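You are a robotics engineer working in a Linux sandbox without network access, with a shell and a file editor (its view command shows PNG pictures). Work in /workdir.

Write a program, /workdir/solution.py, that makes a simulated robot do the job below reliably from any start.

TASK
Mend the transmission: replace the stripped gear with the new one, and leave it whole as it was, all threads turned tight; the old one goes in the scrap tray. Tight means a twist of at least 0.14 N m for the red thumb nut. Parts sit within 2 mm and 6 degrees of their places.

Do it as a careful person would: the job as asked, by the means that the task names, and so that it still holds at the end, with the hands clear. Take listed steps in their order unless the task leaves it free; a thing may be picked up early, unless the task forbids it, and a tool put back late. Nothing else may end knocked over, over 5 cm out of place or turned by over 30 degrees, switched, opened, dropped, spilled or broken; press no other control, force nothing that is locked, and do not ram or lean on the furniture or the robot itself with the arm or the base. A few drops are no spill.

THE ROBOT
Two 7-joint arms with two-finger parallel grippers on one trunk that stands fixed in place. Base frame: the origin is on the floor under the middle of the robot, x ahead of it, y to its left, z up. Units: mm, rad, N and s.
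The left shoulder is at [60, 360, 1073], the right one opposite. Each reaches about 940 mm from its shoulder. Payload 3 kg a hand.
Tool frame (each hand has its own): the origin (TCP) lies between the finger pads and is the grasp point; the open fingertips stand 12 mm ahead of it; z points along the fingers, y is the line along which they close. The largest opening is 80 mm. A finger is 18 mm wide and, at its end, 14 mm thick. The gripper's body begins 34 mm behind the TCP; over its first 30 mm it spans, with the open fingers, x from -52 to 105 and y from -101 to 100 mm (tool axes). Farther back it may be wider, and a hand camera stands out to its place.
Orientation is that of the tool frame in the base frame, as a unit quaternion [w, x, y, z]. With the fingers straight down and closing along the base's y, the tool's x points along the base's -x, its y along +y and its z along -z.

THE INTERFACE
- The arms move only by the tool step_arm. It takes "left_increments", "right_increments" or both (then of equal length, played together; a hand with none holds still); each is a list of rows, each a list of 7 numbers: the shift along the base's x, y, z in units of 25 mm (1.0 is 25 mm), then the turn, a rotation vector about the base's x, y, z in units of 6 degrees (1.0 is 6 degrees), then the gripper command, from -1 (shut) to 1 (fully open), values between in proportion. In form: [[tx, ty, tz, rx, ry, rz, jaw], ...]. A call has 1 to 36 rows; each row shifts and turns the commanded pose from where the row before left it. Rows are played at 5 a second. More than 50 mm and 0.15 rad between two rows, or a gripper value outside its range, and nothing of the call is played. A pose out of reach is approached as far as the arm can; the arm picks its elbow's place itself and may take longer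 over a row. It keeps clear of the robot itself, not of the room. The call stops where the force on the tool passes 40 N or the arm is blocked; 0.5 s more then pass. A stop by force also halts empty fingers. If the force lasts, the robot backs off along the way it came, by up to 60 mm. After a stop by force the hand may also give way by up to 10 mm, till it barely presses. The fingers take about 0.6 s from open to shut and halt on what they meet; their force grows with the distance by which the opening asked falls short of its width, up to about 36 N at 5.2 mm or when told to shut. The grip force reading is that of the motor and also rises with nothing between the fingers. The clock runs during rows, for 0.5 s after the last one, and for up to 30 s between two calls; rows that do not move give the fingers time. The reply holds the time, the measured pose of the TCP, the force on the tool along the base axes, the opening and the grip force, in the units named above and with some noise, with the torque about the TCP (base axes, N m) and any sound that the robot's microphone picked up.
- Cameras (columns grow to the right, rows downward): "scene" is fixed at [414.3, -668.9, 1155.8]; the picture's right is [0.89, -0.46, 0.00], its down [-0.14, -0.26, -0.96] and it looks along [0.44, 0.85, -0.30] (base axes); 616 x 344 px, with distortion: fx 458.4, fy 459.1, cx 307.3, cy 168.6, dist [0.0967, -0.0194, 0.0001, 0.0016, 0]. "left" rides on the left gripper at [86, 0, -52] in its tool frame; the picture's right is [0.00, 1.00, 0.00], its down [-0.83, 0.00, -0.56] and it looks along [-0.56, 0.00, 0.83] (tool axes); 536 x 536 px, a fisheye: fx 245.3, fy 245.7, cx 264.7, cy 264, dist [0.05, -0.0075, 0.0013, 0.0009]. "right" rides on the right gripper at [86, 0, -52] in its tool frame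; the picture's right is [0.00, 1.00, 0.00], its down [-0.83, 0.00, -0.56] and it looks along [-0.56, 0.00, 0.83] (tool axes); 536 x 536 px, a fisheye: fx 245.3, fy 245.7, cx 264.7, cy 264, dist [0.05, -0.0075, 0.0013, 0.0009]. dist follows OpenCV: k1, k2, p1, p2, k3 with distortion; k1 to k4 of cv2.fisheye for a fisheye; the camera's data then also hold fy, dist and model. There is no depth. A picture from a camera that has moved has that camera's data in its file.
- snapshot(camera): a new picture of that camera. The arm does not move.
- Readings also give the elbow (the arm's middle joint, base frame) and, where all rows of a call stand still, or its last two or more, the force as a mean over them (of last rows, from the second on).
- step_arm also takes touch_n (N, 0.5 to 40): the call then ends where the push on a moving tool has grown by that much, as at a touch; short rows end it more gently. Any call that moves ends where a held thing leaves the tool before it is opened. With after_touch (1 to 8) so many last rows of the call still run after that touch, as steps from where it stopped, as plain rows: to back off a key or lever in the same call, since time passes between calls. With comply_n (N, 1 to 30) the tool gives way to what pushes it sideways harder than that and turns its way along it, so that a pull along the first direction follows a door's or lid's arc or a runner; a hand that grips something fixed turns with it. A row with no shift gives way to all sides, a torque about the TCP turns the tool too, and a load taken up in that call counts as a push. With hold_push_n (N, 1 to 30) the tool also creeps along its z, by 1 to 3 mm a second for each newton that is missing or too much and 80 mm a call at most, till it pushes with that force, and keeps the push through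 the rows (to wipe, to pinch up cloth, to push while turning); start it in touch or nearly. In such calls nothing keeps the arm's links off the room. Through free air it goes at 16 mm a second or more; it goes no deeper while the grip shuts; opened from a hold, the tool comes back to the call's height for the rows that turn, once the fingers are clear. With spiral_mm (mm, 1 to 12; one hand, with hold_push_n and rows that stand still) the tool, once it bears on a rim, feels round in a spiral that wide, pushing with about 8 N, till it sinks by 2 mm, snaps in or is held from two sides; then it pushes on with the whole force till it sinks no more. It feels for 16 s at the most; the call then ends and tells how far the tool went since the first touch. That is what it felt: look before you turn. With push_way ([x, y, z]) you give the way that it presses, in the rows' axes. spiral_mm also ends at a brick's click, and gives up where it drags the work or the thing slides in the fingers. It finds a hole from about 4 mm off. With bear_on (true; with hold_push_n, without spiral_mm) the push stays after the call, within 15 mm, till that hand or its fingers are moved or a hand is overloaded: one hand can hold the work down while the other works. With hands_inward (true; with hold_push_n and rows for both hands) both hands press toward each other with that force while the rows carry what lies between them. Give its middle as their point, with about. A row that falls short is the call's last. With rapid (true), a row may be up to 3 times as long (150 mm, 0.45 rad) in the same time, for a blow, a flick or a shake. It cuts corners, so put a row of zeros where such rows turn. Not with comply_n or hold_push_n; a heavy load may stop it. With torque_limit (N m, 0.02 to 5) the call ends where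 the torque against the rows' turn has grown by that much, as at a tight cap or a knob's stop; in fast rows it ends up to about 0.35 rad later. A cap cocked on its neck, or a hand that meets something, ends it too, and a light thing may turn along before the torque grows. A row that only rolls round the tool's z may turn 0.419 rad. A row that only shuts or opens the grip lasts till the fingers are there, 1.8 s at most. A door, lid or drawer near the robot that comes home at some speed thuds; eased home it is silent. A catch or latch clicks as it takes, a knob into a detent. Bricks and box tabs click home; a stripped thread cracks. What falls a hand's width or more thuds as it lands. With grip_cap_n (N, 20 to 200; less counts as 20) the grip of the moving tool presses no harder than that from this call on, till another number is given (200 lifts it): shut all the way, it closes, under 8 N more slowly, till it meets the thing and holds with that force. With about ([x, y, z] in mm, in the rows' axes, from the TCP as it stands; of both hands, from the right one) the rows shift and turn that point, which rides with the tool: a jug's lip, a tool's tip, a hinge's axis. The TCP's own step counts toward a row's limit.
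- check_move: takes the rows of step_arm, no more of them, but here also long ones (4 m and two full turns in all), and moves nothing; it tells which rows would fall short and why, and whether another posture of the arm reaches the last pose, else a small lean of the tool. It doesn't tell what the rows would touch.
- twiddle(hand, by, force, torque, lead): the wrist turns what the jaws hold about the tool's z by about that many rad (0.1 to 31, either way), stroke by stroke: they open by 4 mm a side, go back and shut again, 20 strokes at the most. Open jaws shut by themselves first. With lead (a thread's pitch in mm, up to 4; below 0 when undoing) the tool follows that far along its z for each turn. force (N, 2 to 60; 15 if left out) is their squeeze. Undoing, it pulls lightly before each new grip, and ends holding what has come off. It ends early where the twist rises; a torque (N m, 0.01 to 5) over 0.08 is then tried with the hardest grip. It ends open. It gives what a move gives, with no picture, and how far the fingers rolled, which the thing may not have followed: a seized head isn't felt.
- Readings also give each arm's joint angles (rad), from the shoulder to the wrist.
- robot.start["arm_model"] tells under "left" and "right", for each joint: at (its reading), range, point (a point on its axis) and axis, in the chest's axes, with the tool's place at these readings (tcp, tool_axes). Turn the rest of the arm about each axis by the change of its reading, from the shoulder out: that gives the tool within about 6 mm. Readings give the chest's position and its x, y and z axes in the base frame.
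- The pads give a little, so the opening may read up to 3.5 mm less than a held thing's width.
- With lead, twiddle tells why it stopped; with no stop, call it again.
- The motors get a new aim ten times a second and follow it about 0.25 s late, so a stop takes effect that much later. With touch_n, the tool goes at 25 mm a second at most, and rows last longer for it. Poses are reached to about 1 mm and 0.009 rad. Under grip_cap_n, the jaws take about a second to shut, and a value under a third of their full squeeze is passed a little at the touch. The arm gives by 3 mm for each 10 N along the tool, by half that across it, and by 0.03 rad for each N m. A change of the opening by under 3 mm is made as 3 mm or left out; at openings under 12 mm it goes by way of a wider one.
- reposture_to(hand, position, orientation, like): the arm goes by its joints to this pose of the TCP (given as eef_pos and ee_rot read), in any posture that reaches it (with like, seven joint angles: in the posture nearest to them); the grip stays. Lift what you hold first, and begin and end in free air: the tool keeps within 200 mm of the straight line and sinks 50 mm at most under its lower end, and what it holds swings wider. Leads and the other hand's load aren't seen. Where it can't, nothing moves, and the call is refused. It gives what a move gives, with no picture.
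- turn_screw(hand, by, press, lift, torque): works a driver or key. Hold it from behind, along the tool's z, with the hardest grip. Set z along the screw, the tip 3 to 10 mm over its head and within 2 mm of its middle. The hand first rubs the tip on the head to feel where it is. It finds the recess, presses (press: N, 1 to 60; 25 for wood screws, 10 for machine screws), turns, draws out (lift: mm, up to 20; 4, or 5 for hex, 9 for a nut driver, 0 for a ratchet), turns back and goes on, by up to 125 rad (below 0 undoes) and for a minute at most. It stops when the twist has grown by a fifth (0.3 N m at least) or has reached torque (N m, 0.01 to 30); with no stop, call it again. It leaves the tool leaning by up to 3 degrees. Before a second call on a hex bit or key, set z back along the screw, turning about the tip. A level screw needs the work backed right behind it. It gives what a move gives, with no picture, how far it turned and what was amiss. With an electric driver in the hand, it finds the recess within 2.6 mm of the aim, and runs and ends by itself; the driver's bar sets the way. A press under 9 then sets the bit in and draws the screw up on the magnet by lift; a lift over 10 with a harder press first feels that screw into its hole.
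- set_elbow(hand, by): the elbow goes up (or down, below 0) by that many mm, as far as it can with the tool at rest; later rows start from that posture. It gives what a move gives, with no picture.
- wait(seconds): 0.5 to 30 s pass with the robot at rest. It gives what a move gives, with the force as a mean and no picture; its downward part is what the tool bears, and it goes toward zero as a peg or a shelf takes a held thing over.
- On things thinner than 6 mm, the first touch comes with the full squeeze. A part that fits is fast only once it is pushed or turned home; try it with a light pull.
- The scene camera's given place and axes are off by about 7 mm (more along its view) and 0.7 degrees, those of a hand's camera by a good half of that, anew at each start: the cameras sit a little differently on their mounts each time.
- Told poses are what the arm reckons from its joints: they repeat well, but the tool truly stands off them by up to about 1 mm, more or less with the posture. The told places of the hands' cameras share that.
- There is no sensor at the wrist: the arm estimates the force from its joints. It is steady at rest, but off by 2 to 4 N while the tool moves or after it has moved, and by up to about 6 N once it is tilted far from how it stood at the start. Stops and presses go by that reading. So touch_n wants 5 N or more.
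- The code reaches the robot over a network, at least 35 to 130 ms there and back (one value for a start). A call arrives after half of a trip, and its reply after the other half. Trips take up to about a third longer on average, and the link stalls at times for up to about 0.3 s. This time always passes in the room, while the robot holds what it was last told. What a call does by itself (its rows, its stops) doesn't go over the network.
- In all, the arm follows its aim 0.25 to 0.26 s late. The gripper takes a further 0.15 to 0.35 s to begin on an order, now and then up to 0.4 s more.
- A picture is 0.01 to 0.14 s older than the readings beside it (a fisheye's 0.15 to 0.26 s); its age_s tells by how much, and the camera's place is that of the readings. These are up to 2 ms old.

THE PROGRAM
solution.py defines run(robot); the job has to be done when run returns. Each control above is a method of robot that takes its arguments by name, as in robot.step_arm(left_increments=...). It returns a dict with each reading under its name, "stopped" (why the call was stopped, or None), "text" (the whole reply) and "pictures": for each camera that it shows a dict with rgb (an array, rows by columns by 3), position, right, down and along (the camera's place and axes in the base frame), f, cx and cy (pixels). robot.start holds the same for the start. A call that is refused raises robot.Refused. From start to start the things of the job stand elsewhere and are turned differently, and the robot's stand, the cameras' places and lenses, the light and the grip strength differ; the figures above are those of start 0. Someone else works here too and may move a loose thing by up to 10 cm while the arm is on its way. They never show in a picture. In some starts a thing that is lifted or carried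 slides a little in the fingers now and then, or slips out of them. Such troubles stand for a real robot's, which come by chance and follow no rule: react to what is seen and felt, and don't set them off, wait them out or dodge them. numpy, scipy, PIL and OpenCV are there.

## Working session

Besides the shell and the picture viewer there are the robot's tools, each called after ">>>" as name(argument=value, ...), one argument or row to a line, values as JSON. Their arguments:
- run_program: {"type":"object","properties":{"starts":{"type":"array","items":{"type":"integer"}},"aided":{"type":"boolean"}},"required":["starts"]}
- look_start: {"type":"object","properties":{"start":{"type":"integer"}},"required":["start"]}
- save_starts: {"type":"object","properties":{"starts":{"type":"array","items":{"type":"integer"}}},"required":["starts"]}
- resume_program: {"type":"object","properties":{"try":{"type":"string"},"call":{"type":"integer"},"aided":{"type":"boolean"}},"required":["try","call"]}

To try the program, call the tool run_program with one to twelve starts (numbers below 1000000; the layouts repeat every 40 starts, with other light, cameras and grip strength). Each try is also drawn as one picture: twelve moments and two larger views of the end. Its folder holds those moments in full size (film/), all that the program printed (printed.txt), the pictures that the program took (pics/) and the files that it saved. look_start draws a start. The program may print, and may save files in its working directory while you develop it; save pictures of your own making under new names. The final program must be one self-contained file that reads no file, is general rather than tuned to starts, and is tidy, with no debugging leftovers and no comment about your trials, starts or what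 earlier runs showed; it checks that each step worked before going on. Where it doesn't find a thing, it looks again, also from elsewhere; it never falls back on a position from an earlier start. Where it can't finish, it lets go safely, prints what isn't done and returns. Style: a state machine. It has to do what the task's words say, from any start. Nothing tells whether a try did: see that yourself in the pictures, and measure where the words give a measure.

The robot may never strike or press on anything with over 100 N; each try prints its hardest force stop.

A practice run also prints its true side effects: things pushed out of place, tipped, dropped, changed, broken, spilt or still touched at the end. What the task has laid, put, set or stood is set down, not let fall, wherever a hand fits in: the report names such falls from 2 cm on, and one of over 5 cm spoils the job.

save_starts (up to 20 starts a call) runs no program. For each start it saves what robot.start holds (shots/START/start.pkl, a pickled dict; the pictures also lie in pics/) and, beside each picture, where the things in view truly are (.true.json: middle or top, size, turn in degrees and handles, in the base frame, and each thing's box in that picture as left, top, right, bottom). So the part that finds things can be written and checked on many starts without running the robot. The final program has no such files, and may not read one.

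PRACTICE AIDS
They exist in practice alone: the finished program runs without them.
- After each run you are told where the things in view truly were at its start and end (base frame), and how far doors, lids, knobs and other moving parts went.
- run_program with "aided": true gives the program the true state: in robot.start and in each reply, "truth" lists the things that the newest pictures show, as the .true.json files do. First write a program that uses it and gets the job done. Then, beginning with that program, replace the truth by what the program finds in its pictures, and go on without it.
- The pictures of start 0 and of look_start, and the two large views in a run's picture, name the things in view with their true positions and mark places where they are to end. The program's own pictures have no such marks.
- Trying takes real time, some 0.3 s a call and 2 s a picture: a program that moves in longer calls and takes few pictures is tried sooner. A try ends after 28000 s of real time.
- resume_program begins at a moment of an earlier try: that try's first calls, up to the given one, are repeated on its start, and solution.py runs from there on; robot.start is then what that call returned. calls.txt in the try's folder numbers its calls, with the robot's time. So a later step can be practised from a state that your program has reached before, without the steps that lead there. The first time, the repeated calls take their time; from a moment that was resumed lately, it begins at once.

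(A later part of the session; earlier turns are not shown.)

>>> run_program(
  starts=[1,2,3,5,6,8,9,10,11,12,14,31],
  aided=true,
)

```text
start 1: the program ran to its end; ended at 887 s after 391 calls; force stops 0; side effects: none; picture: runs/029_start1/film.png
truly, at the start (base frame, mm): new gear middle [800.0, -280.0, 759.0], turned -90.0 degrees; pressure plate middle [785.0, -100.0, 828.0], turned -90.0 degrees; red thumb nut middle [785.0, -100.0, 841.0], turned -90.0 degrees; clear gear hood middle [785.0, -110.0, 828.0], turned -90.0 degrees; stripped gear middle [785.0, -100.0, 818.0], turned -90.0 degrees; spur scrap top [800.0, 95.0, 752.0], turned -90.0 degrees; scrap tray middle [800.0, 95.0, 760.0], turned -90.0 degrees
truly, at the end (base frame, mm): new gear middle [785.0, -101.0, 818.0], turned -92.0 degrees; pressure plate middle [785.0, -101.0, 828.0], turned -111.0 degrees; red thumb nut middle [785.0, -101.0, 841.0], turned 103.0 degrees; clear gear hood middle [785.0, -110.0, 828.0], turned -91.0 degrees; stripped gear middle [800.0, 95.0, 756.0], turned 164.0 degrees; spur scrap top [800.0, 95.0, 752.0], turned -90.0 degrees
The transmission is mended, and the stripped gear is in the scrap tray.

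start 2: the program ran to its end; ended at 870 s after 362 calls; force stops 0; side effects: none; picture: runs/029_start2/film.png
truly, at the start (base frame, mm): new gear middle [750.0, -230.0, 759.0], turned -90.0 degrees; pressure plate middle [735.0, -50.0, 828.0], turned -90.0 degrees; red thumb nut middle [735.0, -50.0, 841.0], turned -90.0 degrees; clear gear hood middle [735.0, -60.0, 828.0], turned -90.0 degrees; stripped gear middle [735.0, -50.0, 818.0], turned -90.0 degrees; spur scrap top [750.0, 145.0, 752.0], turned -90.0 degrees; scrap tray middle [750.0, 145.0, 760.0], turned -90.0 degrees; transmission middle [735.0, -48.0, 797.0], turned -90.0 degrees
truly, at the end (base frame, mm): new gear middle [733.0, -50.0, 818.0], turned -95.0 degrees; pressure plate middle [733.0, -50.0, 828.0], turned -96.0 degrees; red thumb nut middle [734.0, -50.0, 841.0], turned 106.0 degrees; clear gear hood middle [733.0, -60.0, 828.0], turned -92.0 degrees; stripped gear middle [749.0, 144.0, 756.0], turned -45.0 degrees; spur scrap top [750.0, 145.0, 752.0], turned -90.0 degrees
The transmission is mended, and the stripped gear is in the scrap tray.

start 3: the program ran to its end; ended at 678 s after 324 calls; force stops 0; side effects: none; picture: runs/029_start3/film.png
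truly, at the start (base frame, mm): new gear middle [800.0, -130.0, 759.0], turned -90.0 degrees; pressure plate middle [785.0, 50.0, 828.0], turned -90.0 degrees; red thumb nut middle [785.0, 50.0, 841.0], turned -90.0 degrees; clear gear hood middle [785.0, 40.0, 828.0], turned -90.0 degrees; stripped gear middle [785.0, 50.0, 818.0], turned -90.0 degrees; spur scrap top [800.0, 245.0, 752.0], turned -90.0 degrees; scrap tray middle [800.0, 245.0, 760.0], turned -90.0 degrees; transmission middle [785.0, 52.0, 797.0], turned -90.0 degrees; repair board middle [790.0, 50.0, 753.0], turned -90.0 degrees
truly, at the end (base frame, mm): new gear middle [800.0, -130.0, 759.0], turned -90.0 degrees; pressure plate middle [687.0, -36.0, 754.0], turned -75.0 degrees; red thumb nut middle [676.0, 29.0, 755.0], turned -114.0 degrees; clear gear hood middle [688.0, 155.0, 774.0], turned -90.0 degrees; stripped gear middle [801.0, 245.0, 756.0], turned -46.0 degrees; spur scrap top [800.0, 245.0, 752.0], turned -90.0 degrees
While taking off the hood: the hood has slipped out of the fingers.
While fitting the new gear: there is no room to set the new gear down.
While fitting the new gear: there is no room to set the new gear down.
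While fitting the new gear: the new gear does not stay where it is seen.
While fitting the new gear: there is no room to set the new gear down.
While fitting the new gear: the new gear does not stay where it is seen.
Not done: fitting the new gear; fitting the pressure plate; screwing on the thumb nut; tightening the thumb nut; fitting the hood; the last check.

start 5: the program ran to its end; ended at 856 s after 367 calls; force stops 0; side effects: none; picture: runs/029_start5/film.png
truly, at the start (base frame, mm): new gear middle [800.0, -230.0, 759.0], turned -90.0 degrees; pressure plate middle [785.0, -50.0, 828.0], turned -90.0 degrees; red thumb nut middle [785.0, -50.0, 841.0], turned -90.0 degrees; clear gear hood middle [785.0, -60.0, 828.0], turned -90.0 degrees; stripped gear middle [785.0, -50.0, 818.0], turned -90.0 degrees; spur scrap top [800.0, 145.0, 752.0], turned -90.0 degrees; scrap tray middle [800.0, 145.0, 760.0], turned -90.0 degrees; transmission middle [785.0, -48.0, 797.0], turned -90.0 degrees; repair board middle [790.0, -50.0, 753.0], turned -90.0 degrees
truly, at the end (base frame, mm): new gear middle [783.0, -51.0, 818.0], turned 147.0 degrees; pressure plate middle [783.0, -51.0, 828.0], turned -94.0 degrees; red thumb nut middle [783.0, -51.0, 841.0], turned 99.0 degrees; clear gear hood middle [783.0, -60.0, 828.0], turned -92.0 degrees; stripped gear middle [799.0, 145.0, 756.0], turned -165.0 degrees; spur scrap top [800.0, 145.0, 752.0], turned -90.0 degrees
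The transmission is mended, and the stripped gear is in the scrap tray.

start 6: the program ran to its end; ended at 901 s after 401 calls; force stops 0; side effects: none; picture: runs/029_start6/film.png
truly, at the start (base frame, mm): new gear middle [800.0, -230.0, 759.0], turned -90.0 degrees; pressure plate middle [785.0, -50.0, 828.0], turned -90.0 degrees; red thumb nut middle [785.0, -50.0, 841.0], turned -90.0 degrees; clear gear hood middle [785.0, -60.0, 828.0], turned -90.0 degrees; stripped gear middle [785.0, -50.0, 818.0], turned -90.0 degrees; spur scrap top [800.0, 145.0, 752.0], turned -90.0 degrees; transmission middle [785.0, -48.0, 797.0], turned -90.0 degrees; repair board middle [790.0, -50.0, 753.0], turned -90.0 degrees; scrap tray middle [800.0, 145.0, 760.0], turned -90.0 degrees
truly, at the end (base frame, mm): new gear middle [784.0, -49.0, 818.0], turned -92.0 degrees; pressure plate middle [784.0, -49.0, 828.0], turned -106.0 degrees; red thumb nut middle [784.0, -50.0, 841.0], turned 95.0 degrees; clear gear hood middle [784.0, -59.0, 828.0], turned -90.0 degrees; stripped gear middle [800.0, 146.0, 756.0], turned 165.0 degrees; spur scrap top [800.0, 145.0, 752.0], turned -90.0 degrees
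While screwing on the thumb nut: the thumb nut has slipped out of the fingers.
The transmission is mended, and the stripped gear is in the scrap tray.

start 8: the program ran to its end; ended at 949 s after 402 calls; force stops 0; side effects: none; picture: runs/029_start8/film.png
truly, at the start (base frame, mm): new gear middle [750.0, -180.0, 759.0], turned -90.0 degrees; pressure plate middle [735.0, 0.0, 828.0], turned -90.0 degrees; red thumb nut middle [735.0, 0.0, 841.0], turned -90.0 degrees; clear gear hood middle [735.0, -10.0, 828.0], turned -90.0 degrees; stripped gear middle [735.0, 0.0, 818.0], turned -90.0 degrees; spur scrap top [750.0, 195.0, 752.0], turned -90.0 degrees; scrap tray middle [750.0, 195.0, 760.0], turned -90.0 degrees; transmission middle [735.0, 2.0, 797.0], turned -90.0 degrees
truly, at the end (base frame, mm): new gear middle [735.0, 0.0, 818.0], turned 142.0 degrees; pressure plate middle [735.0, 0.0, 828.0], turned -102.0 degrees; red thumb nut middle [735.0, 0.0, 841.0], turned 105.0 degrees; clear gear hood middle [734.0, -10.0, 828.0], turned -96.0 degrees; stripped gear middle [750.0, 194.0, 756.0], turned -45.0 degrees; spur scrap top [750.0, 195.0, 752.0], turned -90.0 degrees
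While tightening the thumb nut: the thumb nut does not get tight.
The transmission is mended, and the stripped gear is in the scrap tray.

start 9: the program ran to its end; ended at 1063 s after 389 calls; force stops 0; side effects: none; picture: runs/029_start9/film.png
truly, at the start (base frame, mm): new gear middle [750.0, -230.0, 759.0], turned -90.0 degrees; pressure plate middle [735.0, -50.0, 828.0], turned -90.0 degrees; red thumb nut middle [735.0, -50.0, 841.0], turned -90.0 degrees; clear gear hood middle [735.0, -60.0, 828.0], turned -90.0 degrees; stripped gear middle [735.0, -50.0, 818.0], turned -90.0 degrees; spur scrap top [750.0, 145.0, 752.0], turned -90.0 degrees; scrap tray middle [750.0, 145.0, 760.0], turned -90.0 degrees; transmission middle [735.0, -48.0, 797.0], turned -90.0 degrees
truly, at the end (base frame, mm): new gear middle [735.0, -50.0, 818.0], turned 145.0 degrees; pressure plate middle [735.0, -49.0, 828.0], turned -98.0 degrees; red thumb nut middle [735.0, -50.0, 841.0], turned 99.0 degrees; clear gear hood middle [734.0, -59.0, 828.0], turned -93.0 degrees; stripped gear middle [748.0, 145.0, 756.0], turned -44.0 degrees; spur scrap top [750.0, 145.0, 752.0], turned -90.0 degrees
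The transmission is mended, and the stripped gear is in the scrap tray.

start 10: the program ran to its end; ended at 913 s after 402 calls; force stops 0; side effects: none; picture: runs/029_start10/film.png
truly, at the start (base frame, mm): new gear middle [750.0, -280.0, 759.0], turned -90.0 degrees; pressure plate middle [735.0, -100.0, 828.0], turned -90.0 degrees; red thumb nut middle [735.0, -100.0, 841.0], turned -90.0 degrees; clear gear hood middle [735.0, -110.0, 828.0], turned -90.0 degrees; stripped gear middle [735.0, -100.0, 818.0], turned -90.0 degrees; spur scrap top [750.0, 95.0, 752.0], turned -90.0 degrees; scrap tray middle [750.0, 95.0, 760.0], turned -90.0 degrees; transmission middle [735.0, -98.0, 797.0], turned -90.0 degrees; repair board middle [740.0, -100.0, 753.0], turned -90.0 degrees
truly, at the end (base frame, mm): new gear middle [734.0, -99.0, 818.0], turned 142.0 degrees; pressure plate middle [734.0, -99.0, 828.0], turned -99.0 degrees; red thumb nut middle [733.0, -99.0, 841.0], turned 98.0 degrees; clear gear hood middle [733.0, -109.0, 828.0], turned -96.0 degrees; stripped gear middle [747.0, 93.0, 756.0], turned 136.0 degrees; spur scrap top [750.0, 95.0, 752.0], turned -90.0 degrees
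The transmission is mended, and the stripped gear is in the scrap tray.

start 11: the program ran to its end; ended at 855 s after 369 calls; force stops 0; side effects: none; picture: runs/029_start11/film.png
truly, at the start (base frame, mm): new gear middle [750.0, -280.0, 759.0], turned -90.0 degrees; pressure plate middle [735.0, -100.0, 828.0], turned -90.0 degrees; red thumb nut middle [735.0, -100.0, 841.0], turned -90.0 degrees; clear gear hood middle [735.0, -110.0, 828.0], turned -90.0 degrees; stripped gear middle [735.0, -100.0, 818.0], turned -90.0 degrees; spur scrap top [750.0, 95.0, 752.0], turned -90.0 degrees; scrap tray middle [750.0, 95.0, 760.0], turned -90.0 degrees; transmission middle [735.0, -98.0, 797.0], turned -90.0 degrees; repair board middle [740.0, -100.0, 753.0], turned -90.0 degrees
truly, at the end (base frame, mm): new gear middle [733.0, -100.0, 818.0], turned 148.0 degrees; pressure plate middle [733.0, -100.0, 828.0], turned -93.0 degrees; red thumb nut middle [734.0, -100.0, 841.0], turned 104.0 degrees; clear gear hood middle [734.0, -109.0, 828.0], turned -90.0 degrees; stripped gear middle [752.0, 97.0, 756.0], turned 165.0 degrees; spur scrap top [750.0, 95.0, 752.0], turned -90.0 degrees
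The transmission is mended, and the stripped gear is in the scrap tray.

start 12: the program ran to its end; ended at 948 s after 421 calls; force stops 0; side effects: none; picture: runs/029_start12/film.png
truly, at the start (base frame, mm): new gear middle [750.0, -280.0, 759.0], turned -90.0 degrees; pressure plate middle [735.0, -100.0, 828.0], turned -90.0 degrees; red thumb nut middle [735.0, -100.0, 841.0], turned -90.0 degrees; clear gear hood middle [735.0, -110.0, 828.0], turned -90.0 degrees; stripped gear middle [735.0, -100.0, 818.0], turned -90.0 degrees; spur scrap top [750.0, 95.0, 752.0], turned -90.0 degrees; scrap tray middle [750.0, 95.0, 760.0], turned -90.0 degrees; transmission middle [735.0, -98.0, 797.0], turned -90.0 degrees; repair board middle [740.0, -100.0, 753.0], turned -90.0 degrees
truly, at the end (base frame, mm): new gear middle [734.0, -99.0, 818.0], turned -91.0 degrees; pressure plate middle [734.0, -100.0, 828.0], turned -93.0 degrees; red thumb nut middle [734.0, -100.0, 841.0], turned 132.0 degrees; clear gear hood middle [734.0, -109.0, 828.0], turned -89.0 degrees; stripped gear middle [749.0, 95.0, 756.0], turned 151.0 degrees; spur scrap top [750.0, 95.0, 752.0], turned -90.0 degrees
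While taking off the hood: the hood does not come to rest where it should.
While taking off the hood: the hood does not come to rest where it should.
The transmission is mended, and the stripped gear is in the scrap tray.

start 14: the program ran to its end; ended at 873 s after 362 calls; force stops 0; side effects: none; picture: runs/029_start14/film.png
truly, at the start (base frame, mm): new gear middle [800.0, -330.0, 759.0], turned -90.0 degrees; pressure plate middle [785.0, -150.0, 828.0], turned -90.0 degrees; red thumb nut middle [785.0, -150.0, 841.0], turned -90.0 degrees; clear gear hood middle [785.0, -160.0, 828.0], turned -90.0 degrees; stripped gear middle [785.0, -150.0, 818.0], turned -90.0 degrees; spur scrap top [800.0, 45.0, 752.0], turned -90.0 degrees
truly, at the end (base frame, mm): new gear middle [783.0, -151.0, 818.0], turned 146.0 degrees; pressure plate middle [784.0, -151.0, 828.0], turned -93.0 degrees; red thumb nut middle [783.0, -151.0, 841.0], turned 95.0 degrees; clear gear hood middle [783.0, -160.0, 828.0], turned -90.0 degrees; stripped gear middle [783.0, 46.0, 756.0], turned -45.0 degrees; spur scrap top [800.0, 45.0, 752.0], turned -90.0 degrees
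The transmission is mended, and the stripped gear is in the scrap tray.

start 31: the program ran to its end; ended at 823 s after 359 calls; force stops 0; side effects: none; picture: runs/029_start31/film.png
truly, at the start (base frame, mm): new gear middle [750.0, -130.0, 759.0], turned -90.0 degrees; pressure plate middle [735.0, 50.0, 828.0], turned -90.0 degrees; red thumb nut middle [735.0, 50.0, 841.0], turned -90.0 degrees; clear gear hood middle [735.0, 40.0, 828.0], turned -90.0 degrees; stripped gear middle [735.0, 50.0, 818.0], turned -90.0 degrees; spur scrap top [750.0, 245.0, 752.0], turned -90.0 degrees; transmission middle [735.0, 52.0, 797.0], turned -90.0 degrees; repair board middle [740.0, 50.0, 753.0], turned -90.0 degrees; scrap tray middle [750.0, 245.0, 760.0], turned -90.0 degrees
truly, at the end (base frame, mm): new gear middle [736.0, 50.0, 818.0], turned -31.0 degrees; pressure plate middle [736.0, 51.0, 828.0], turned -104.0 degrees; red thumb nut middle [736.0, 50.0, 841.0], turned -176.0 degrees; clear gear hood middle [735.0, 41.0, 828.0], turned -92.0 degrees; stripped gear middle [750.0, 245.0, 756.0], turned -45.0 degrees; spur scrap top [750.0, 245.0, 752.0], turned -90.0 degrees
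While taking off the pressure plate: the pressure plate has slipped out of the fingers.
The transmission is mended, and the stripped gear is in the scrap tray.
```

```bash
cd /workdir; for s in 1 2 5 6 8 9 10 11 12 14 31; do echo == $s; sed -n '/> nut_on/,/> hood_on/p' runs/029_start$s/log.txt | grep -E "twiddle|step_arm|SETB|TRUTH|HEARD" | sed -e "s/  */ /g" -e 's/the twist at the wrist rose to the torque asked for/ROSE/' -e 's/twiddle \(left\|right\)/tw/' -e 's/F \[[^]]*\] Tz [-0-9.]*//' | cut -c1-150 | grep -v "0.1 .*None$"; done
```

```text
== 1
307 772 tw 31 20 1.0 0.1 [ 784. -100.3 845.2 58.4 -0.1]  2.81 g 0.1 nut [ 0. 0. 86. -106.] ROSE
332 803 step_arm 10 [ 784.9 -101.7 842.6 -44.9 0.2]  None g 42.0 nut [ 0. 0. 86. -167.] None
338 822 tw 0.2 20 1.0 0.16 [ 783.6 -100.9 846.3 -2.7 0.3]  0.017 g 0.1 nut [ 0. 0. 86. -167.] ROSE
== 2
263 711 tw 31 20 1.0 0.1 [734.5 -51.3 843.5 43.7 -0.4]  3.246 g 0.0 nut [ 0. -0. 86. -90.] ROSE
288 744 step_arm 10 [734.5 -51.2 844.1 -45. -0.4]  None g 41.8 nut [ 0. -0. 86. -158.] None
294 756 tw 0.2 20 1.0 0.16 [733.6 -51.2 845.8 -11.8 0.4]  0.209 g 0.0 nut [ 0. -0. 86. -158.] None
297 771 tw 31 20 1.0 0.1 [733.7 -51.1 846.4 0.3 -0.1]  0.0 g 0.1 nut [ 0. -0. 86. -158.] ROSE
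310 802 tw 0.2 20 1.0 0.16 [734.3 -50.8 846.6 -3.4 -0.1]  0.017 g 0.1 nut [ 0.1 -0. 86. -162. ] ROSE
== 5
289 744 tw 31 20 1.0 0.1 [783. -50.4 845.7 46.3 -0.2]  3.124 g 0.1 nut [ 0. -0. 86. -111.] ROSE
320 794 tw 0.2 20 1.0 0.16 [781.9 -50.1 847.6 -6.3 -0.6]  0.017 g 0.0 nut [ 0.1 -0. 86. -169. ] ROSE
== 6
280 593 ** HEARD thud
280 593 !! SETBACK the thumb nut has slipped out of the fingers | hand [676.6 -29.6 880. -0. 0.5] | stopped in row 6 (right hand): the held thing left
317 785 tw 31 20 1.0 0.1 [783.3 -49.6 846.6 34.4 0.2]  3.124 g 0.1 nut [ 0. 0. 86. -129.] ROSE
342 817 step_arm 10 [785.6 -51.8 841.9 -44.4 -0.6]  None g 34.1 nut [ 0. 0. 86. -175.] None
348 835 tw 0.2 20 1.0 0.16 [784.4 -49.8 847.3 -11.1 -0.2]  0.017 g 0.0 nut [ 0. 0. 86. -175.] ROSE
== 8
262 699 tw 31 20 1.0 0.1 [733.2 -0.4 846.3 -72.9 0.2]  17.802 g 0.1 nut [ 0. 0. 86. -87.] ROSE
287 731 step_arm 10 [734.4 -1.1 844.4 -44.4 -0.5]  None g 41.9 nut [ 0. 0. 86. -149.] None
294 759 tw 31 20 1.0 0.1 [733.5 -0.2 846.5 -13. -0.1]  0.244 g 0.2 nut [ 0. 0. 86. -148.] ROSE
301 772 ** TRUTH MOVED box [ 1. -1. 0.] yaw -90.0 -92.0 tilt 0
310 799 tw 31 20 1.0 0.1 [734.2 -0.3 846.8 0. -0.3]  0.0 g 0.1 nut [ 0.1 -0. 86. -152. ] ROSE
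326 840 tw 31 20 1.0 0.1 [734.4 -0.3 846.1 -0.1 -0.3]  0.017 g 0.0 nut [ 0.1 -0. 86. -157. ] ROSE
349 867 ** TRUTH MOVED box [1. 0. 0.] yaw -93.0 -95.0 tilt 0
349 867 step_arm 10 [736. -1.2 847. -44.6 0.1]  None g 42.2 nut [ 0.2 -0. 86. -159. ] None
353 884 tw 0.2 20 1.0 0.16 [734.1 -0.4 847.5 -1.4 0.1]  0.017 g 0.1 nut [ 0.2 -0. 86. -160. ] ROSE
== 9
256 712 tw 31 20 1.0 0.1 [735. -51.6 848.3 32.6 -0.5]  3.246 g 0.0 nut [ 0. 0. 86. -102.] ROSE
281 745 step_arm 10 [737. -53.3 844.4 -44.6 -0.8]  None g 39.0 nut [ 0. 0. 86. -155.] None
287 758 tw 0.2 20 1.0 0.16 [736.2 -51.6 847.4 -11.6 -0.4]  0.209 g 0.2 nut [ 0. 0. 86. -155.] None
290 773 tw 31 20 1.0 0.1 [735.7 -51.1 847.7 -0.3 0.1]  0.017 g 0.1 nut [ 0. 0. 86. -155.] ROSE
297 786 step_arm 10 [737.1 -53. 842.1 -44.7 -0.2]  None g 39.0 nut [ 0. 0. 86. -160.] None
306 813 tw 31 20 1.0 0.1 [735.4 -51.3 846.7 -0.3 0. ]  0.017 g 0.0 nut [ 0. -0. 86. -160.] ROSE
313 827 ** TRUTH MOVED box [0. 2. 0.] yaw -91.0 -93.0 tilt 0
319 846 tw 0.2 20 1.0 0.16 [736.5 -50.9 847.4 -8. -0.3]  0.017 g 0.1 nut [ -0.9 -0. 86. -168. ] ROSE
== 10
306 764 tw 31 20 1.0 0.1 [ 734.3 -102.2 846.5 44.5 -0. ]  6.109 g 0.0 nut [ 0. 0. 86. -90.] ROSE
331 795 step_arm 10 [ 736.3 -102.8 845.1 -45.1 -0.1]  None g 38.9 nut [ 0. -0. 86. -156.] None
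340 821 tw 31 20 1.0 0.1 [ 735.6 -101.6 847.7 -1.3 0. ]  0.017 g 0.1 nut [ 0. -0. 86. -157.] ROSE
347 833 ** TRUTH MOVED new [-1. 3. 0.] yaw 148.0 142.0 tilt 0
347 833 ** TRUTH MOVED box [0. 2. 0.] yaw -91.0 -96.0 tilt 0
347 833 step_arm 10 [ 736. -100.9 842.2 -44.8 0.1]  None g 39.1 nut [ -0.8 -0. 86. -166. ] None
353 852 tw 0.2 20 1.0 0.16 [734.7 -99.7 847.7 -8.1 0.1]  0.017 g 0.2 nut [ 0.2 -0. 86. -166. ] ROSE
== 11
288 742 tw 31 20 1.0 0.1 [ 734.2 -100.3 846.4 60. -0.4]  2.967 g 0.1 nut [ 0. 0. 86. -93.] ROSE
313 774 step_arm 10 [ 734.9 -100.9 847.3 -44.7 -0.1]  None g 42.4 nut [ 0. 0. 86. -165.] None
319 792 tw 0.2 20 1.0 0.16 [734.3 -99.8 848.1 -2.4 -0.1]  0.017 g 0.0 nut [ 0. 0. 86. -166.] ROSE
== 12
340 834 tw 31 20 1.0 0.1 [734.8 -99.7 847.3 64.9 -0.2]  2.967 g 0.2 nut [ 0. 0. 86. -71.] ROSE
365 867 step_arm 10 [734.2 -99.9 846.8 -44.2 0.1]  None g 39.0 nut [ -0. -0. 86. -140.] None
371 885 tw 0.2 20 1.0 0.16 [ 733.9 -100. 847.1 -4.8 -0.2]  0.017 g 0.0 nut [ -0. -0. 86. -139.] ROSE
== 14
284 758 tw 31 20 1.0 0.1 [ 782.8 -151.1 844.6 56.1 0.5]  2.793 g 0.0 nut [ 0. 0. 86. -109.] ROSE
307 790 step_arm 10 [ 782.8 -150.3 844.6 -44.2 -0.1]  None g 43.3 nut [ 0. -0. 86. -173.] None
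313 809 tw 0.2 20 1.0 0.16 [ 782.7 -150.7 847.1 -10.7 0. ]  0.017 g 0.0 nut [ 0. -0. 86. -174.] ROSE
== 31
275 706 tw 31 20 1.0 0.1 [735.6 49.1 844.5 -10. 0.5]  3.84 g 0.1 nut [ 0. 0. 86. -26.] ROSE
300 736 ** TRUTH MOVED box [0. 2. 0.] yaw -90.0 -92.0 tilt 0
306 755 tw 0.2 20 1.0 0.16 [737.6 49.9 847.9 -12.1 0.3]  0.017 g 0.1 nut [ 0.1 -0. 86. -84. ] ROSE
```

```bash
cd /workdir; sed -n '/> hood_off/,/> nut_off/p' runs/029_start3/log.txt | cut -c1-180;  sed -n '/> gear_in/,$p' runs/029_start3/log.txt | cut -c1-180 | head -70;  sed -n '/> hood_off/,/> nut_off/p' runs/029_start12/log.txt | cut -c1-180
```

```text
 24    56  > hood_off
 24    56   > reach_for hood [785.4  49.8 748.2   0.7]
 29    61     located hood True [785.6  49.9 802.2   0.3] err [ 0.6 -0.1  0.2  0.3] pic 6
 32    64     located hood True [785.6  49.7 802.2   0.6] err [ 0.6 -0.3  0.2  0.6] pic 7
 39    71    at left [785.8  49.4 846.3  -0.2  -0.3] part-tcp [ -0.8   0.6 -44.3]
 39    71   > take_hold hood
 41    75    ** HEARD pop
 42    76   > lay_aside [785.6  49.7 748.2   0.6]
 45    79    > set_down [687.6 164.7 792.3   0.    0. ]
 46    84     !! SETBACK the hood has slipped out of the fingers | hand [687.3 164.6 820.1  -0.2  -0. ] | stopped in row 8 (left hand): the held thing left the tool; the commanded 
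 46    84  > recover
 46    84   > let_go
 48    87  > hood_off
 48    87   > reach_for hood [785.6  49.7 748.2   0.6]
 52    90     located hood True [687.  164.3 748.2  -0.5] err [ 1.  -0.7  0.2 -0.5] pic 9
 55    94     located hood True [686.7 164.2 748.2   0. ] err [ 0.7 -0.8  0.2  0. ] pic 10
 60   100    at left [686.8 164.2 793.3   0.3  -0.1] part-tcp [ -0.8   0.8 -45.3]
 60   100   > take_hold hood
 63   105   > lay_aside [785.6  49.7 748.2   0.6]
 63   105    > set_down [687.6 164.7 793.4   0.    0. ]
 69   116      located hood True [688.3 164.8 748.2   0. ] err [ 0.3 -0.2  0.2  0. ] pic 11
 70   118  > nut_off
157   404  > gear_in
157   404   > reach_for new [785.1  48.4 846.2]
159   410    > circle_board
177   437     cal right [ 2.6 -0.4 -3.9 -0.   0.1  0.2] [790.3  47.6 748.2  -0. ]
181   441     located new True [ 800.7 -131.2  755.2   -3.3] err [ 0.7 -1.2  0.2 -3.3] pic 30
184   447     located new True [ 800.6 -131.   755.2    0. ] err [ 0.6 -1.   0.2  0. ] pic 31
191   454    at right [ 800.6 -130.7  768.6    0.2   -0.1] part-tcp [ -0.6   0.7 -13.6]
191   454   > take_hold new
194   459   > lay_aside [785.1  48.4 846.2]
194   459    !! SETBACK there is no room to set the new gear down | hand [ 800.7 -131.7  880.7    0.2    0.2] | None
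194   459  > recover
194   459   > lay_aside [785.1  48.4 748.2  -0.6]
194   459    !! SETBACK there is no room to set the new gear down | hand [ 800.7 -131.7  880.7    0.2    0.2] | None
194   459   > let_go
197   469  > gear_in
197   469   > reach_for new [785.1  48.4 846.2]
201   472     located new True [ 803.8 -131.4  748.2    1.9] err [ 3.8 -1.4 -6.8  1.9] pic 32
204   479      search new 130 True [ 800.4 -130.9  755.2   -1.3] pic 33
204   479     located new False [ 800.4 -131.   755.2   -2.4] err [ 0.4 -1.   0.2 -2.4] pic 33
209   486     located new True [ 800.5 -131.4  755.2    1.1] err [ 0.5 -1.4  0.2  1.1] pic 34
212   492     located new True [ 800.3 -131.   755.2   -0.2] err [ 0.3 -1.   0.2 -0.2] pic 35
216   497    at right [ 800.2 -131.2  768.1   -0.2   -0.1] part-tcp [ -0.2   1.2 -13.1]
216   497   > take_hold new
219   502   > lay_aside [785.1  48.4 846.2]
219   502    !! SETBACK there is no room to set the new gear down | hand [ 800.2 -131.2  880.9    0.1   -0.1] | None
219   502  > recover
219   502   > lay_aside [785.1  48.4 748.2  -0.6]
219   502    !! SETBACK there is no room to set the new gear down | hand [ 800.2 -131.2  880.9    0.1   -0.1] | None
219   502   > let_go
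222   513  > gear_in
222   513   > reach_for new [785.1  48.4 846.2]
226   516     located new True [ 804.5 -131.5  748.2   -6.4] err [ 4.5 -1.5 -6.8 -6.4] pic 36
229   522      search new 130 False [ 804.5 -131.5  748.2   -6.4] pic 37
229   522     located new False [ 812.  -131.   748.2   24.9] err [12.  -1.  -6.8 24.9] pic 37
234   529      search new 130 False [ 812.  -131.   748.2   24.9] pic 38
234   529     located new False [ 804.2 -131.3  748.2   -0.3] err [ 4.2 -1.3 -6.8 -0.3] pic 38
238   534     located new True [ 804.2 -131.3  748.2   -1.6] err [ 4.2 -1.3 -6.8 -1.6] pic 39
241   541      search new 130 False [ 804.2 -131.3  748.2   -1.6] pic 40
241   541     located new False [ 812.5 -130.9  748.2  -26.2] err [ 12.5  -0.9  -6.8 -26.2] pic 40
246   548      search new 130 False [ 812.5 -130.9  748.2  -26.2] pic 41
246   548     located new False [ 804.2 -131.6  748.2  -11.7] err [  4.2  -1.6  -6.8 -11.7] pic 41
250   553     located new True [ 804.3 -131.3  748.2    0.8] err [ 4.3 -1.3 -6.8  0.8] pic 42
253   559     located new False [ 812.  -130.7  748.2   32. ] err [ 12.   -0.7  -6.8 -28. ] pic 43
253   559    !! SETBACK the new gear does not stay where it is seen | hand [ 804.1 -131.5  781.6   -0.2   -0.1] | None
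253   559  > recover
255   563  > gear_in
255   563   > reach_for new [785.1  48.4 846.2]
259   566      search new 130 False [ 812.  -130.7  748.2   32. ] pic 44
259   566     located new False [ 803.7 -130.2  748.2   59.4] err [ 3.7 -0.2 -6.8 -0.6] pic 44
263   572     located new True [ 804.1 -131.5  748.2   59.7] err [ 4.1 -1.5 -6.8 -0.3] pic 45
266   579      search new 130 False [ 804.1 -131.5  748.2   59.7] pic 46
266   579     located new False [ 812.1 -130.6  748.2   35.2] err [ 12.1  -0.6  -6.8 -24.8] pic 46
271   586      search new 130 True [ 800.7 -131.   755.2   62.7] pic 47
271   586     located new False [ 800.7 -131.   755.2   62.5] err [ 0.7 -1.   0.2  2.5] pic 47
275   592     located new True [ 800.8 -131.3  755.2   59.4] err [ 0.8 -1.3  0.2 -0.6] pic 48
278   598     located new True [ 800.5 -130.9  755.2   56.1] err [ 0.5 -0.9  0.2 -3.9] pic 49
283   604    at right [ 800.5 -130.8  768.4    0.2    0.1] part-tcp [ -0.5   0.8 -13.4]
283   604   > take_hold new
286   609   > lay_aside [785.1  48.4 846.2]
286   609    !! SETBACK there is no room to set the new gear down | hand [ 800.5 -131.2  881.2   -0.2    0.2] | None
286   609  > recover
286   609   > lay_aside [785.1  48.4 748.2  -0.6]
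286   609    !! SETBACK there is no room to set the new gear down | hand [ 800.5 -131.2  881.2   -0.2    0.2] | None
286   609   > let_go
289   619  > gear_in
289   619   > reach_for new [785.1  48.4 846.2]
293   622     located new True [ 804.  -131.4  748.2   59.6] err [ 4.  -1.4 -6.8 -0.4] pic 50
296   628      search new 130 True [ 812.2 -130.9  748.2   34.6] pic 51
296   628     located new False [ 812.3 -130.9  748.2   34.5] err [ 12.3  -0.9  -6.8 -25.5] pic 51
301   636      search new 130 False [ 812.3 -130.9  748.2   34.5] pic 52
 24    59  > hood_off
 24    59   > reach_for hood [ 734.  -101.   748.    -0.3]
 28    63     located hood True [ 734.2 -100.7  802.    -0.2] err [-0.8 -0.7  0.  -0.2] pic 6
 31    66     located hood True [ 734.3 -100.6  802.    -0.1] err [-0.7 -0.6  0.  -0.1] pic 7
 38    73    at right [ 734.2 -100.7  846.2    0.     0. ] part-tcp [  0.8   0.7 -44.2]
 38    73   > take_hold hood
 39    75    ** HEARD pop
 41    78   > lay_aside [ 734.3 -100.6  748.    -0.1]
 44    81    > set_down [ 636.3 -215.6  792.7    0.     0. ]
 46    88     !! SETBACK the hood does not come to rest where it should | hand [ 636.2 -215.6  803.4   -0.    -0.1] | stopped in row 8 (right hand): the force on the tool changed b
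 46    88  > recover
 47    90   > lay_aside [ 734.3 -100.6  748.    -0.1]
 47    90    > set_down [ 636.3 -215.6  792.8    0.     1. ]
 49    97     !! SETBACK the hood does not come to rest where it should | hand [ 636.3 -215.5  804.     0.     0.8] | stopped in row 8 (right hand): the force on the tool changed b
 49    97   > let_go
 52   101  > hood_off
 52   101   > reach_for hood [ 734.3 -100.6  748.    -0.1]
 56   104     located hood True [ 633.7 -215.2  748.    -1.4] err [-0.5 -1.2  0.  -0.4] pic 9
 59   110     located hood True [ 633.7 -215.1  748.    -1.1] err [-0.5 -1.1  0.  -0.1] pic 10
 66   117    at right [ 633.3 -215.2  793.3   -0.     0. ] part-tcp [  0.9   1.2 -45.3]
 66   117   > take_hold hood
 69   122   > lay_aside [ 734.3 -100.6  748.    -0.1]
 69   122    > set_down [ 636.3 -215.6  793.3    0.     0. ]
 71   129     !! SETBACK the hood does not come to rest where it should | hand [ 636.5 -214.9  800.8   -0.     0.1] | stopped in row 9 (right hand): the force on the tool changed b
 71   129  > recover
 72   131   > lay_aside [ 734.3 -100.6  748.    -0.1]
 72   131    > set_down [ 636.3 -215.6  793.3    0.     0. ]
 74   138     !! SETBACK the hood does not come to rest where it should | hand [ 635.3 -216.1  801.    -0.     0.1] | stopped in row 9 (right hand): the force on the tool changed b
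 74   138   > let_go
 77   142  > hood_off
 77   142   > reach_for hood [ 734.3 -100.6  748.    -0.1]
 81   145     located hood True [ 636.1 -215.5  748.    -2.4] err [-0.2 -1.5  0.  -0.4] pic 11
 84   150     located hood True [ 635.7 -215.3  748.    -2. ] err [-0.6 -1.3  0.  -0. ] pic 12
 90   156    at right [ 636.  -215.   792.7   -0.     0.3] part-tcp [  0.3   1.  -44.7]
 90   156   > take_hold hood
 93   162   > lay_aside [ 734.3 -100.6  748.    -0.1]
 93   162    > set_down [ 636.3 -215.6  792.7    0.     0. ]
 99   173      located hood True [ 637.  -215.2  748.    -2.1] err [-0.4 -1.2  0.  -0.1] pic 13
100   176  > nut_off
```

```bash
cd /workdir/dev; ls; cat build.sh; wc -l p*.py; cat p1_geom.py p2_shapes.py
```

```text
aided.py
base.py
build.sh
cams.pkl
dims.py
e1.py
e10.py
e11.py
e12.py
e13.py
e14.py
e15.py
e2.py
e3.py
e4.py
e5.py
e6.py
e7.py
e8.py
e9.py
ed.py
fix0.pkl
hook.py
lib.py
lst.py
mont.py
p1_geom.py
p2_shapes.py
p3_view.py
p4_find.py
p5_hand.py
p6_bench.py
p7_job.py
t1.py
t10.py
t11.py
t12.py
t13.py
t14.py
t15.py
t16.py
t17.py
t18.py
t19.py
t2.py
t20.py
t21.py
t22.py
t23.py
t24.py
t25.py
t26.py
t27.py
t3.py
t4.py
t5.py
t6.py
t7.py
t8.py
t9.py
v0.py
v1.py
x0.py
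x1.py
#!/bin/bash
cd /workdir/dev
python3 - "$@" <<'P'
import sys,re
parts=[open(f+'.py').read().strip('\n') for f in 'p1_geom p2_shapes p3_view p4_find p5_hand p6_bench p7_job'.split()]
s='\n\n\n'.join(parts)+'\n'
for extra in sys.argv[1:]: s+=open(extra+'.py').read()
open('/workdir/solution.py','w').write(s)
P
python3 -m py_compile /workdir/solution.py; python3 -m pyflakes /workdir/solution.py 2>/dev/null; wc -l /workdir/solution.py
  101 p1_geom.py
  117 p2_shapes.py
  181 p3_view.py
   78 p4_find.py
  201 p5_hand.py
  119 p6_bench.py
  504 p7_job.py
 1301 total
"""Mends the transmission: swaps the stripped gear for the new one and rebuilds it.

Lengths are in mm and yaws in degrees, in the base frame. A thing's pose is
(x, y, z, yaw), where x, y is its axis and z its underside. A hand's stance is
(x, y, z, yaw, tilt) of its TCP, where the tilt is about the closing line.
"""
from copy import copy
from dataclasses import dataclass
from enum import Enum
from itertools import product

import cv2
import numpy as np
from scipy.ndimage import gaussian_filter1d
from scipy.optimize import least_squares
from scipy.spatial import KDTree
from scipy.spatial.transform import Rotation

UP = np.array([0.0, 0.0, 1.0])
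STILL = (0, 0, 0, 0, 0, 0)
FINGERS_DOWN = Rotation.from_quat([0, 1, 0, 0])


# ------------------------------------------------------------------ geometry

def wrap(angle, period=360.0):
    return (angle + period / 2) % period - period / 2


def turned(vectors, yaw):
    """The vectors (2D or 3D), turned about the vertical."""
    vectors = np.asarray(vectors, float)
    c, s = np.cos(np.radians(yaw)), np.sin(np.radians(yaw))
    x, y = vectors[..., 0], vectors[..., 1]
    parts = [c * x - s * y, s * x + c * y]
    if vectors.shape[-1] == 3:
        parts.append(vectors[..., 2] + 0 * parts[0])
    return np.stack(parts, -1)


def placed(points, pose):
    """A model's points in the base frame, for one pose or an array of poses."""
    pose = np.asarray(pose, float)[..., None, :]
    return turned(points, pose[..., 3]) + pose[..., :3]


def unit(vectors):
    return vectors / (np.linalg.norm(vectors, axis=-1, keepdims=True) + 1e-12)


def gap(a, b):
    """Level distance between two places."""
    return float(np.hypot(a[0] - b[0], a[1] - b[1]))


def outline(discs, step):
    """Points and outward normals round the hull of discs (x, y, r), given anticlockwise."""
    discs = np.array(discs, float)
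    if len(discs) == 1:
        count = max(12, round(2 * np.pi * discs[0, 2] / step))
        normals = turned([1, 0], np.arange(count) * 360 / count)
        return discs[0, :2] + discs[0, 2] * normals, normals
    following = np.roll(discs, -1, 0)
    sides = following - discs
    bearings = np.degrees(np.arctan2(sides[:, 1], sides[:, 0])
                          - np.arccos(-sides[:, 2] / np.hypot(sides[:, 0], sides[:, 1])))
    points, normals = [], []
    for here, there, before, bearing in zip(discs, following, np.roll(bearings, 1), bearings):
        sweep = (bearing - before) % 360
        count = round(np.radians(sweep) * here[2] / step)
        arc = turned([1, 0], before + sweep * (np.arange(count) + 0.5) / max(count, 1))
        normal = turned([1, 0], bearing)
        a, b = here[:2] + here[2] * normal, there[:2] + there[2] * normal
        count = max(1, round(gap(a, b) / step))
        points += [here[:2] + here[2] * arc, a + np.outer((np.arange(count) + 0.5) / count, b - a)]
        normals += [arc, np.tile(normal, (count, 1))]
    return np.concatenate(points), np.concatenate(normals)


def disc(radius, x=0.0, y=0.0):
    return [(x, y, radius)]


def oblong(half_x, half_y, corner, y=0.0):
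    return [(i * (half_x - corner), y + j * (half_y - corner), corner)
            for i, j in ((1, -1), (1, 1), (-1, 1), (-1, -1))]


def hexagon(across_flats):
    return [(*turned([across_flats / 3 ** 0.5, 0], angle), 0) for angle in range(0, 360, 60)]


COMPASS = turned([1, 0], np.arange(0, 360, 15))


def outside(points, discs):
    """How far level points lie outside the hull of the discs; negative inside."""
    discs = np.array(discs, float)
    support = (COMPASS @ discs[:, :2].T + discs[:, 2]).max(1)
    return (points[..., :2] @ COMPASS.T - support).max(-1)

# -------------------------------------------------------------------- things

ANY, PURPLE, RED, GREEN, DARK = (0, 0, 0), (0.6, -1.2, 0.6), (1, -1, 0), (-1, 1, 0), (-0.4, -0.4, -0.2)
FAR, ALL, NEAR = -1, 0, 1


@dataclass
class Edge:
    """A level outline of a thing."""
    discs: list
    z: float
    side: int = ALL      # the side, seen from the camera, on which it shows
    tint: tuple = ANY    # how the colour inside differs from that outside
    step: float = 2.0    # mm between its points
    blur: float = 1.0    # how soft it is, in pixels
    run: float = 1.6     # pixels along it that are averaged to either side


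class Shape:
    """A thing's edges, and its body as upright solids (discs, low, high)."""

    def __init__(self, edges, solids, period=360, grain=3.0, clear=False, sure=(0.57, 0.6)):
        self.solids = solids
        self.opaque = [] if clear else solids
        self.period = period                   # it looks the same when turned by this; 0 if round
        self.grain = grain                     # mm between the places that a search tries
        self.faint = 0.05 if clear else 0.15   # the contrast to be expected of its edges
        self.sure = sure                       # the shares of its edges that must agree, and must show
        outlines = [outline(edge.discs, edge.step) for edge in edges]
        owner = np.repeat(np.arange(len(edges)), [len(points) for points, _ in outlines])
        z, self.side, self.tints, self.blur, self.run = (
            np.array([getattr(edge, field) for edge in edges], float)[owner]
            for field in ('z', 'side', 'tint', 'blur', 'run'))
        self.points = np.c_[np.concatenate([points for points, _ in outlines]), z]
        self.normals = np.c_[np.concatenate([normals for _, normals in outlines]), 0 * z]
        self.skin = np.array([(*point, level) for discs, low, high in solids
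                              for point in outline(discs, 7)[0]
                              for level in np.linspace(low, high, 2 + int((high - low) / 12))])
        self.height = max(high for _, _, high in solids)


BOARD_HALF = (150, 280)
MAT = oblong(*BOARD_HALF, 0)
BOARD = Shape([Edge(MAT, -1, FAR, GREEN, step=10)], [(MAT, -4, -1)])

DECK = [(0, 0, 37.8), (0, -34.3, 23.1)]
DECK_FOOT = [(0, 0, 37.4), (0, -34.3, 22.7)]
BASE = oblong(37.35, 63.45, 11.4, y=1.7)
HOUSING = disc(30.1, y=27.5)
SHAFT_TOP = 98
GEARBOX_SHAPE = Shape(
    [Edge(DECK_FOOT, 50.3, NEAR, PURPLE), Edge(DECK, 53.7, FAR, PURPLE), Edge(BASE, 4, step=3),
     Edge(HOUSING, 49, FAR, DARK, step=3), Edge(HOUSING, 4, NEAR, DARK, step=3),
     *[Edge(disc(2.5, x, y), 4.7, ALL, DARK) for x in (-30, 30) for y in (-53.3, 57.3)]],
    [(BASE, 0, 4), (HOUSING, 4, 49), (disc(30), 4, 49), (disc(20, y=-33), 4, 49), (DECK, 49, 54),
     (disc(10, y=-33), 54, 74), (disc(19), 62, 66), (disc(3), 66, SHAFT_TOP)],
    sure=(0.5, 0.3))

NUT_SHAPE = Shape(
    [Edge(disc(10.7), 13.6, FAR, RED, step=1.2), Edge(disc(10.55), 4.7, NEAR, RED, step=1.2),
     Edge(disc(3.2), 14, ALL, DARK, step=1.2)],
    [(disc(10.4), 4, 14)], period=0, grain=2)

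PLATE_SHAPE = Shape(
    [Edge(disc(18.85), 3, FAR), Edge(disc(18.85), 0, NEAR),
     Edge(disc(9), 12, step=1.5), Edge(disc(3.2), 12, ALL, DARK, step=1.2)],
    [(disc(18.5), 0, 3), (disc(8.6), 3, 12)], period=0, grain=2)

BORE, WEB = hexagon(17.7), hexagon(46)
GEAR_SHAPE = Shape(
    [Edge(disc(27), 8, FAR, blur=2.2, run=3.5), Edge(disc(27.3), 0, NEAR, blur=2.2, run=3.5),
     Edge(BORE, 8, step=1, run=2.5), Edge(BORE, 0, FAR, step=1, run=2.5)],
    [([BORE[i - 1], WEB[i - 1], WEB[i], BORE[i]], 0, 8) for i in range(6)], period=60)

SKIRT = [(0, 0, 33.9), (0, -34.55, 18.25)]
CEILING = [(0, 0, 31.3), (0, -34.55, 15.65)]
HOOD_SHAPE = Shape(
    [Edge(SKIRT, 0, NEAR, run=5), Edge(SKIRT, 28.1, FAR, run=5), Edge(CEILING, 26, NEAR, run=5),
     Edge(disc(14.35), 26, NEAR, run=4), Edge(disc(16.8), 52.3, FAR, run=4)],
    [(SKIRT, 0, 28), (disc(17), 28, 52.5)], clear=True)

TRAY_SHAPE = Shape(
    [Edge(oblong(55, 55, 8), 23.5, FAR, RED, step=4), Edge(oblong(53, 53, 8), 0.5, NEAR, RED, step=4)],
    [([(*turned((53.5, y), yaw), 1.5) for y in (-51, 51)], 0, 24) for yaw in range(0, 360, 90)],
    period=90, grain=6, sure=(0.78, 0.4))
TRAY_FLOOR = 4

PEG_SHAPE = Shape([Edge(disc(6), 19)], [(disc(20), 0, 7), (disc(6), 7, 19)], period=0)
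PEG_LEDGE = 7


@dataclass(frozen=True, eq=False)
class Thing:
    name: str
    shape: Shape


@dataclass(frozen=True, eq=False)
class Part(Thing):
    width: float          # across the place where it is gripped
    rise: float           # of that place over its underside
    seat: float           # of its underside over the board, when it is mounted
    entry: float          # likewise, where it meets what guides it there
    lane: tuple           # where it is laid aside: from the shaft, with y toward the other arm
    squeeze: float = 200  # the grip's cap in N


GEARBOX = Thing('transmission', GEARBOX_SHAPE)
TRAY = Thing('scrap tray', TRAY_SHAPE)
PEG = Thing('peg', PEG_SHAPE)
HOOD = Part('hood', HOOD_SHAPE, width=34, rise=45, seat=54, entry=58, lane=(-98, -115), squeeze=25)
NUT = Part('thumb nut', NUT_SHAPE, width=21, rise=13, seat=86, entry=SHAFT_TOP, lane=(-110, 20))
PLATE = Part('pressure plate', PLATE_SHAPE, width=17, rise=16.5, seat=74, entry=SHAFT_TOP, lane=(-110, 85))
OLD_GEAR = Part('stripped gear', GEAR_SHAPE, width=53.4, rise=13, seat=66, entry=74, lane=(-110, 165))
NEW_GEAR = Part('new gear', GEAR_SHAPE, width=53.4, rise=13, seat=66, entry=74, lane=(-110, 165))
```

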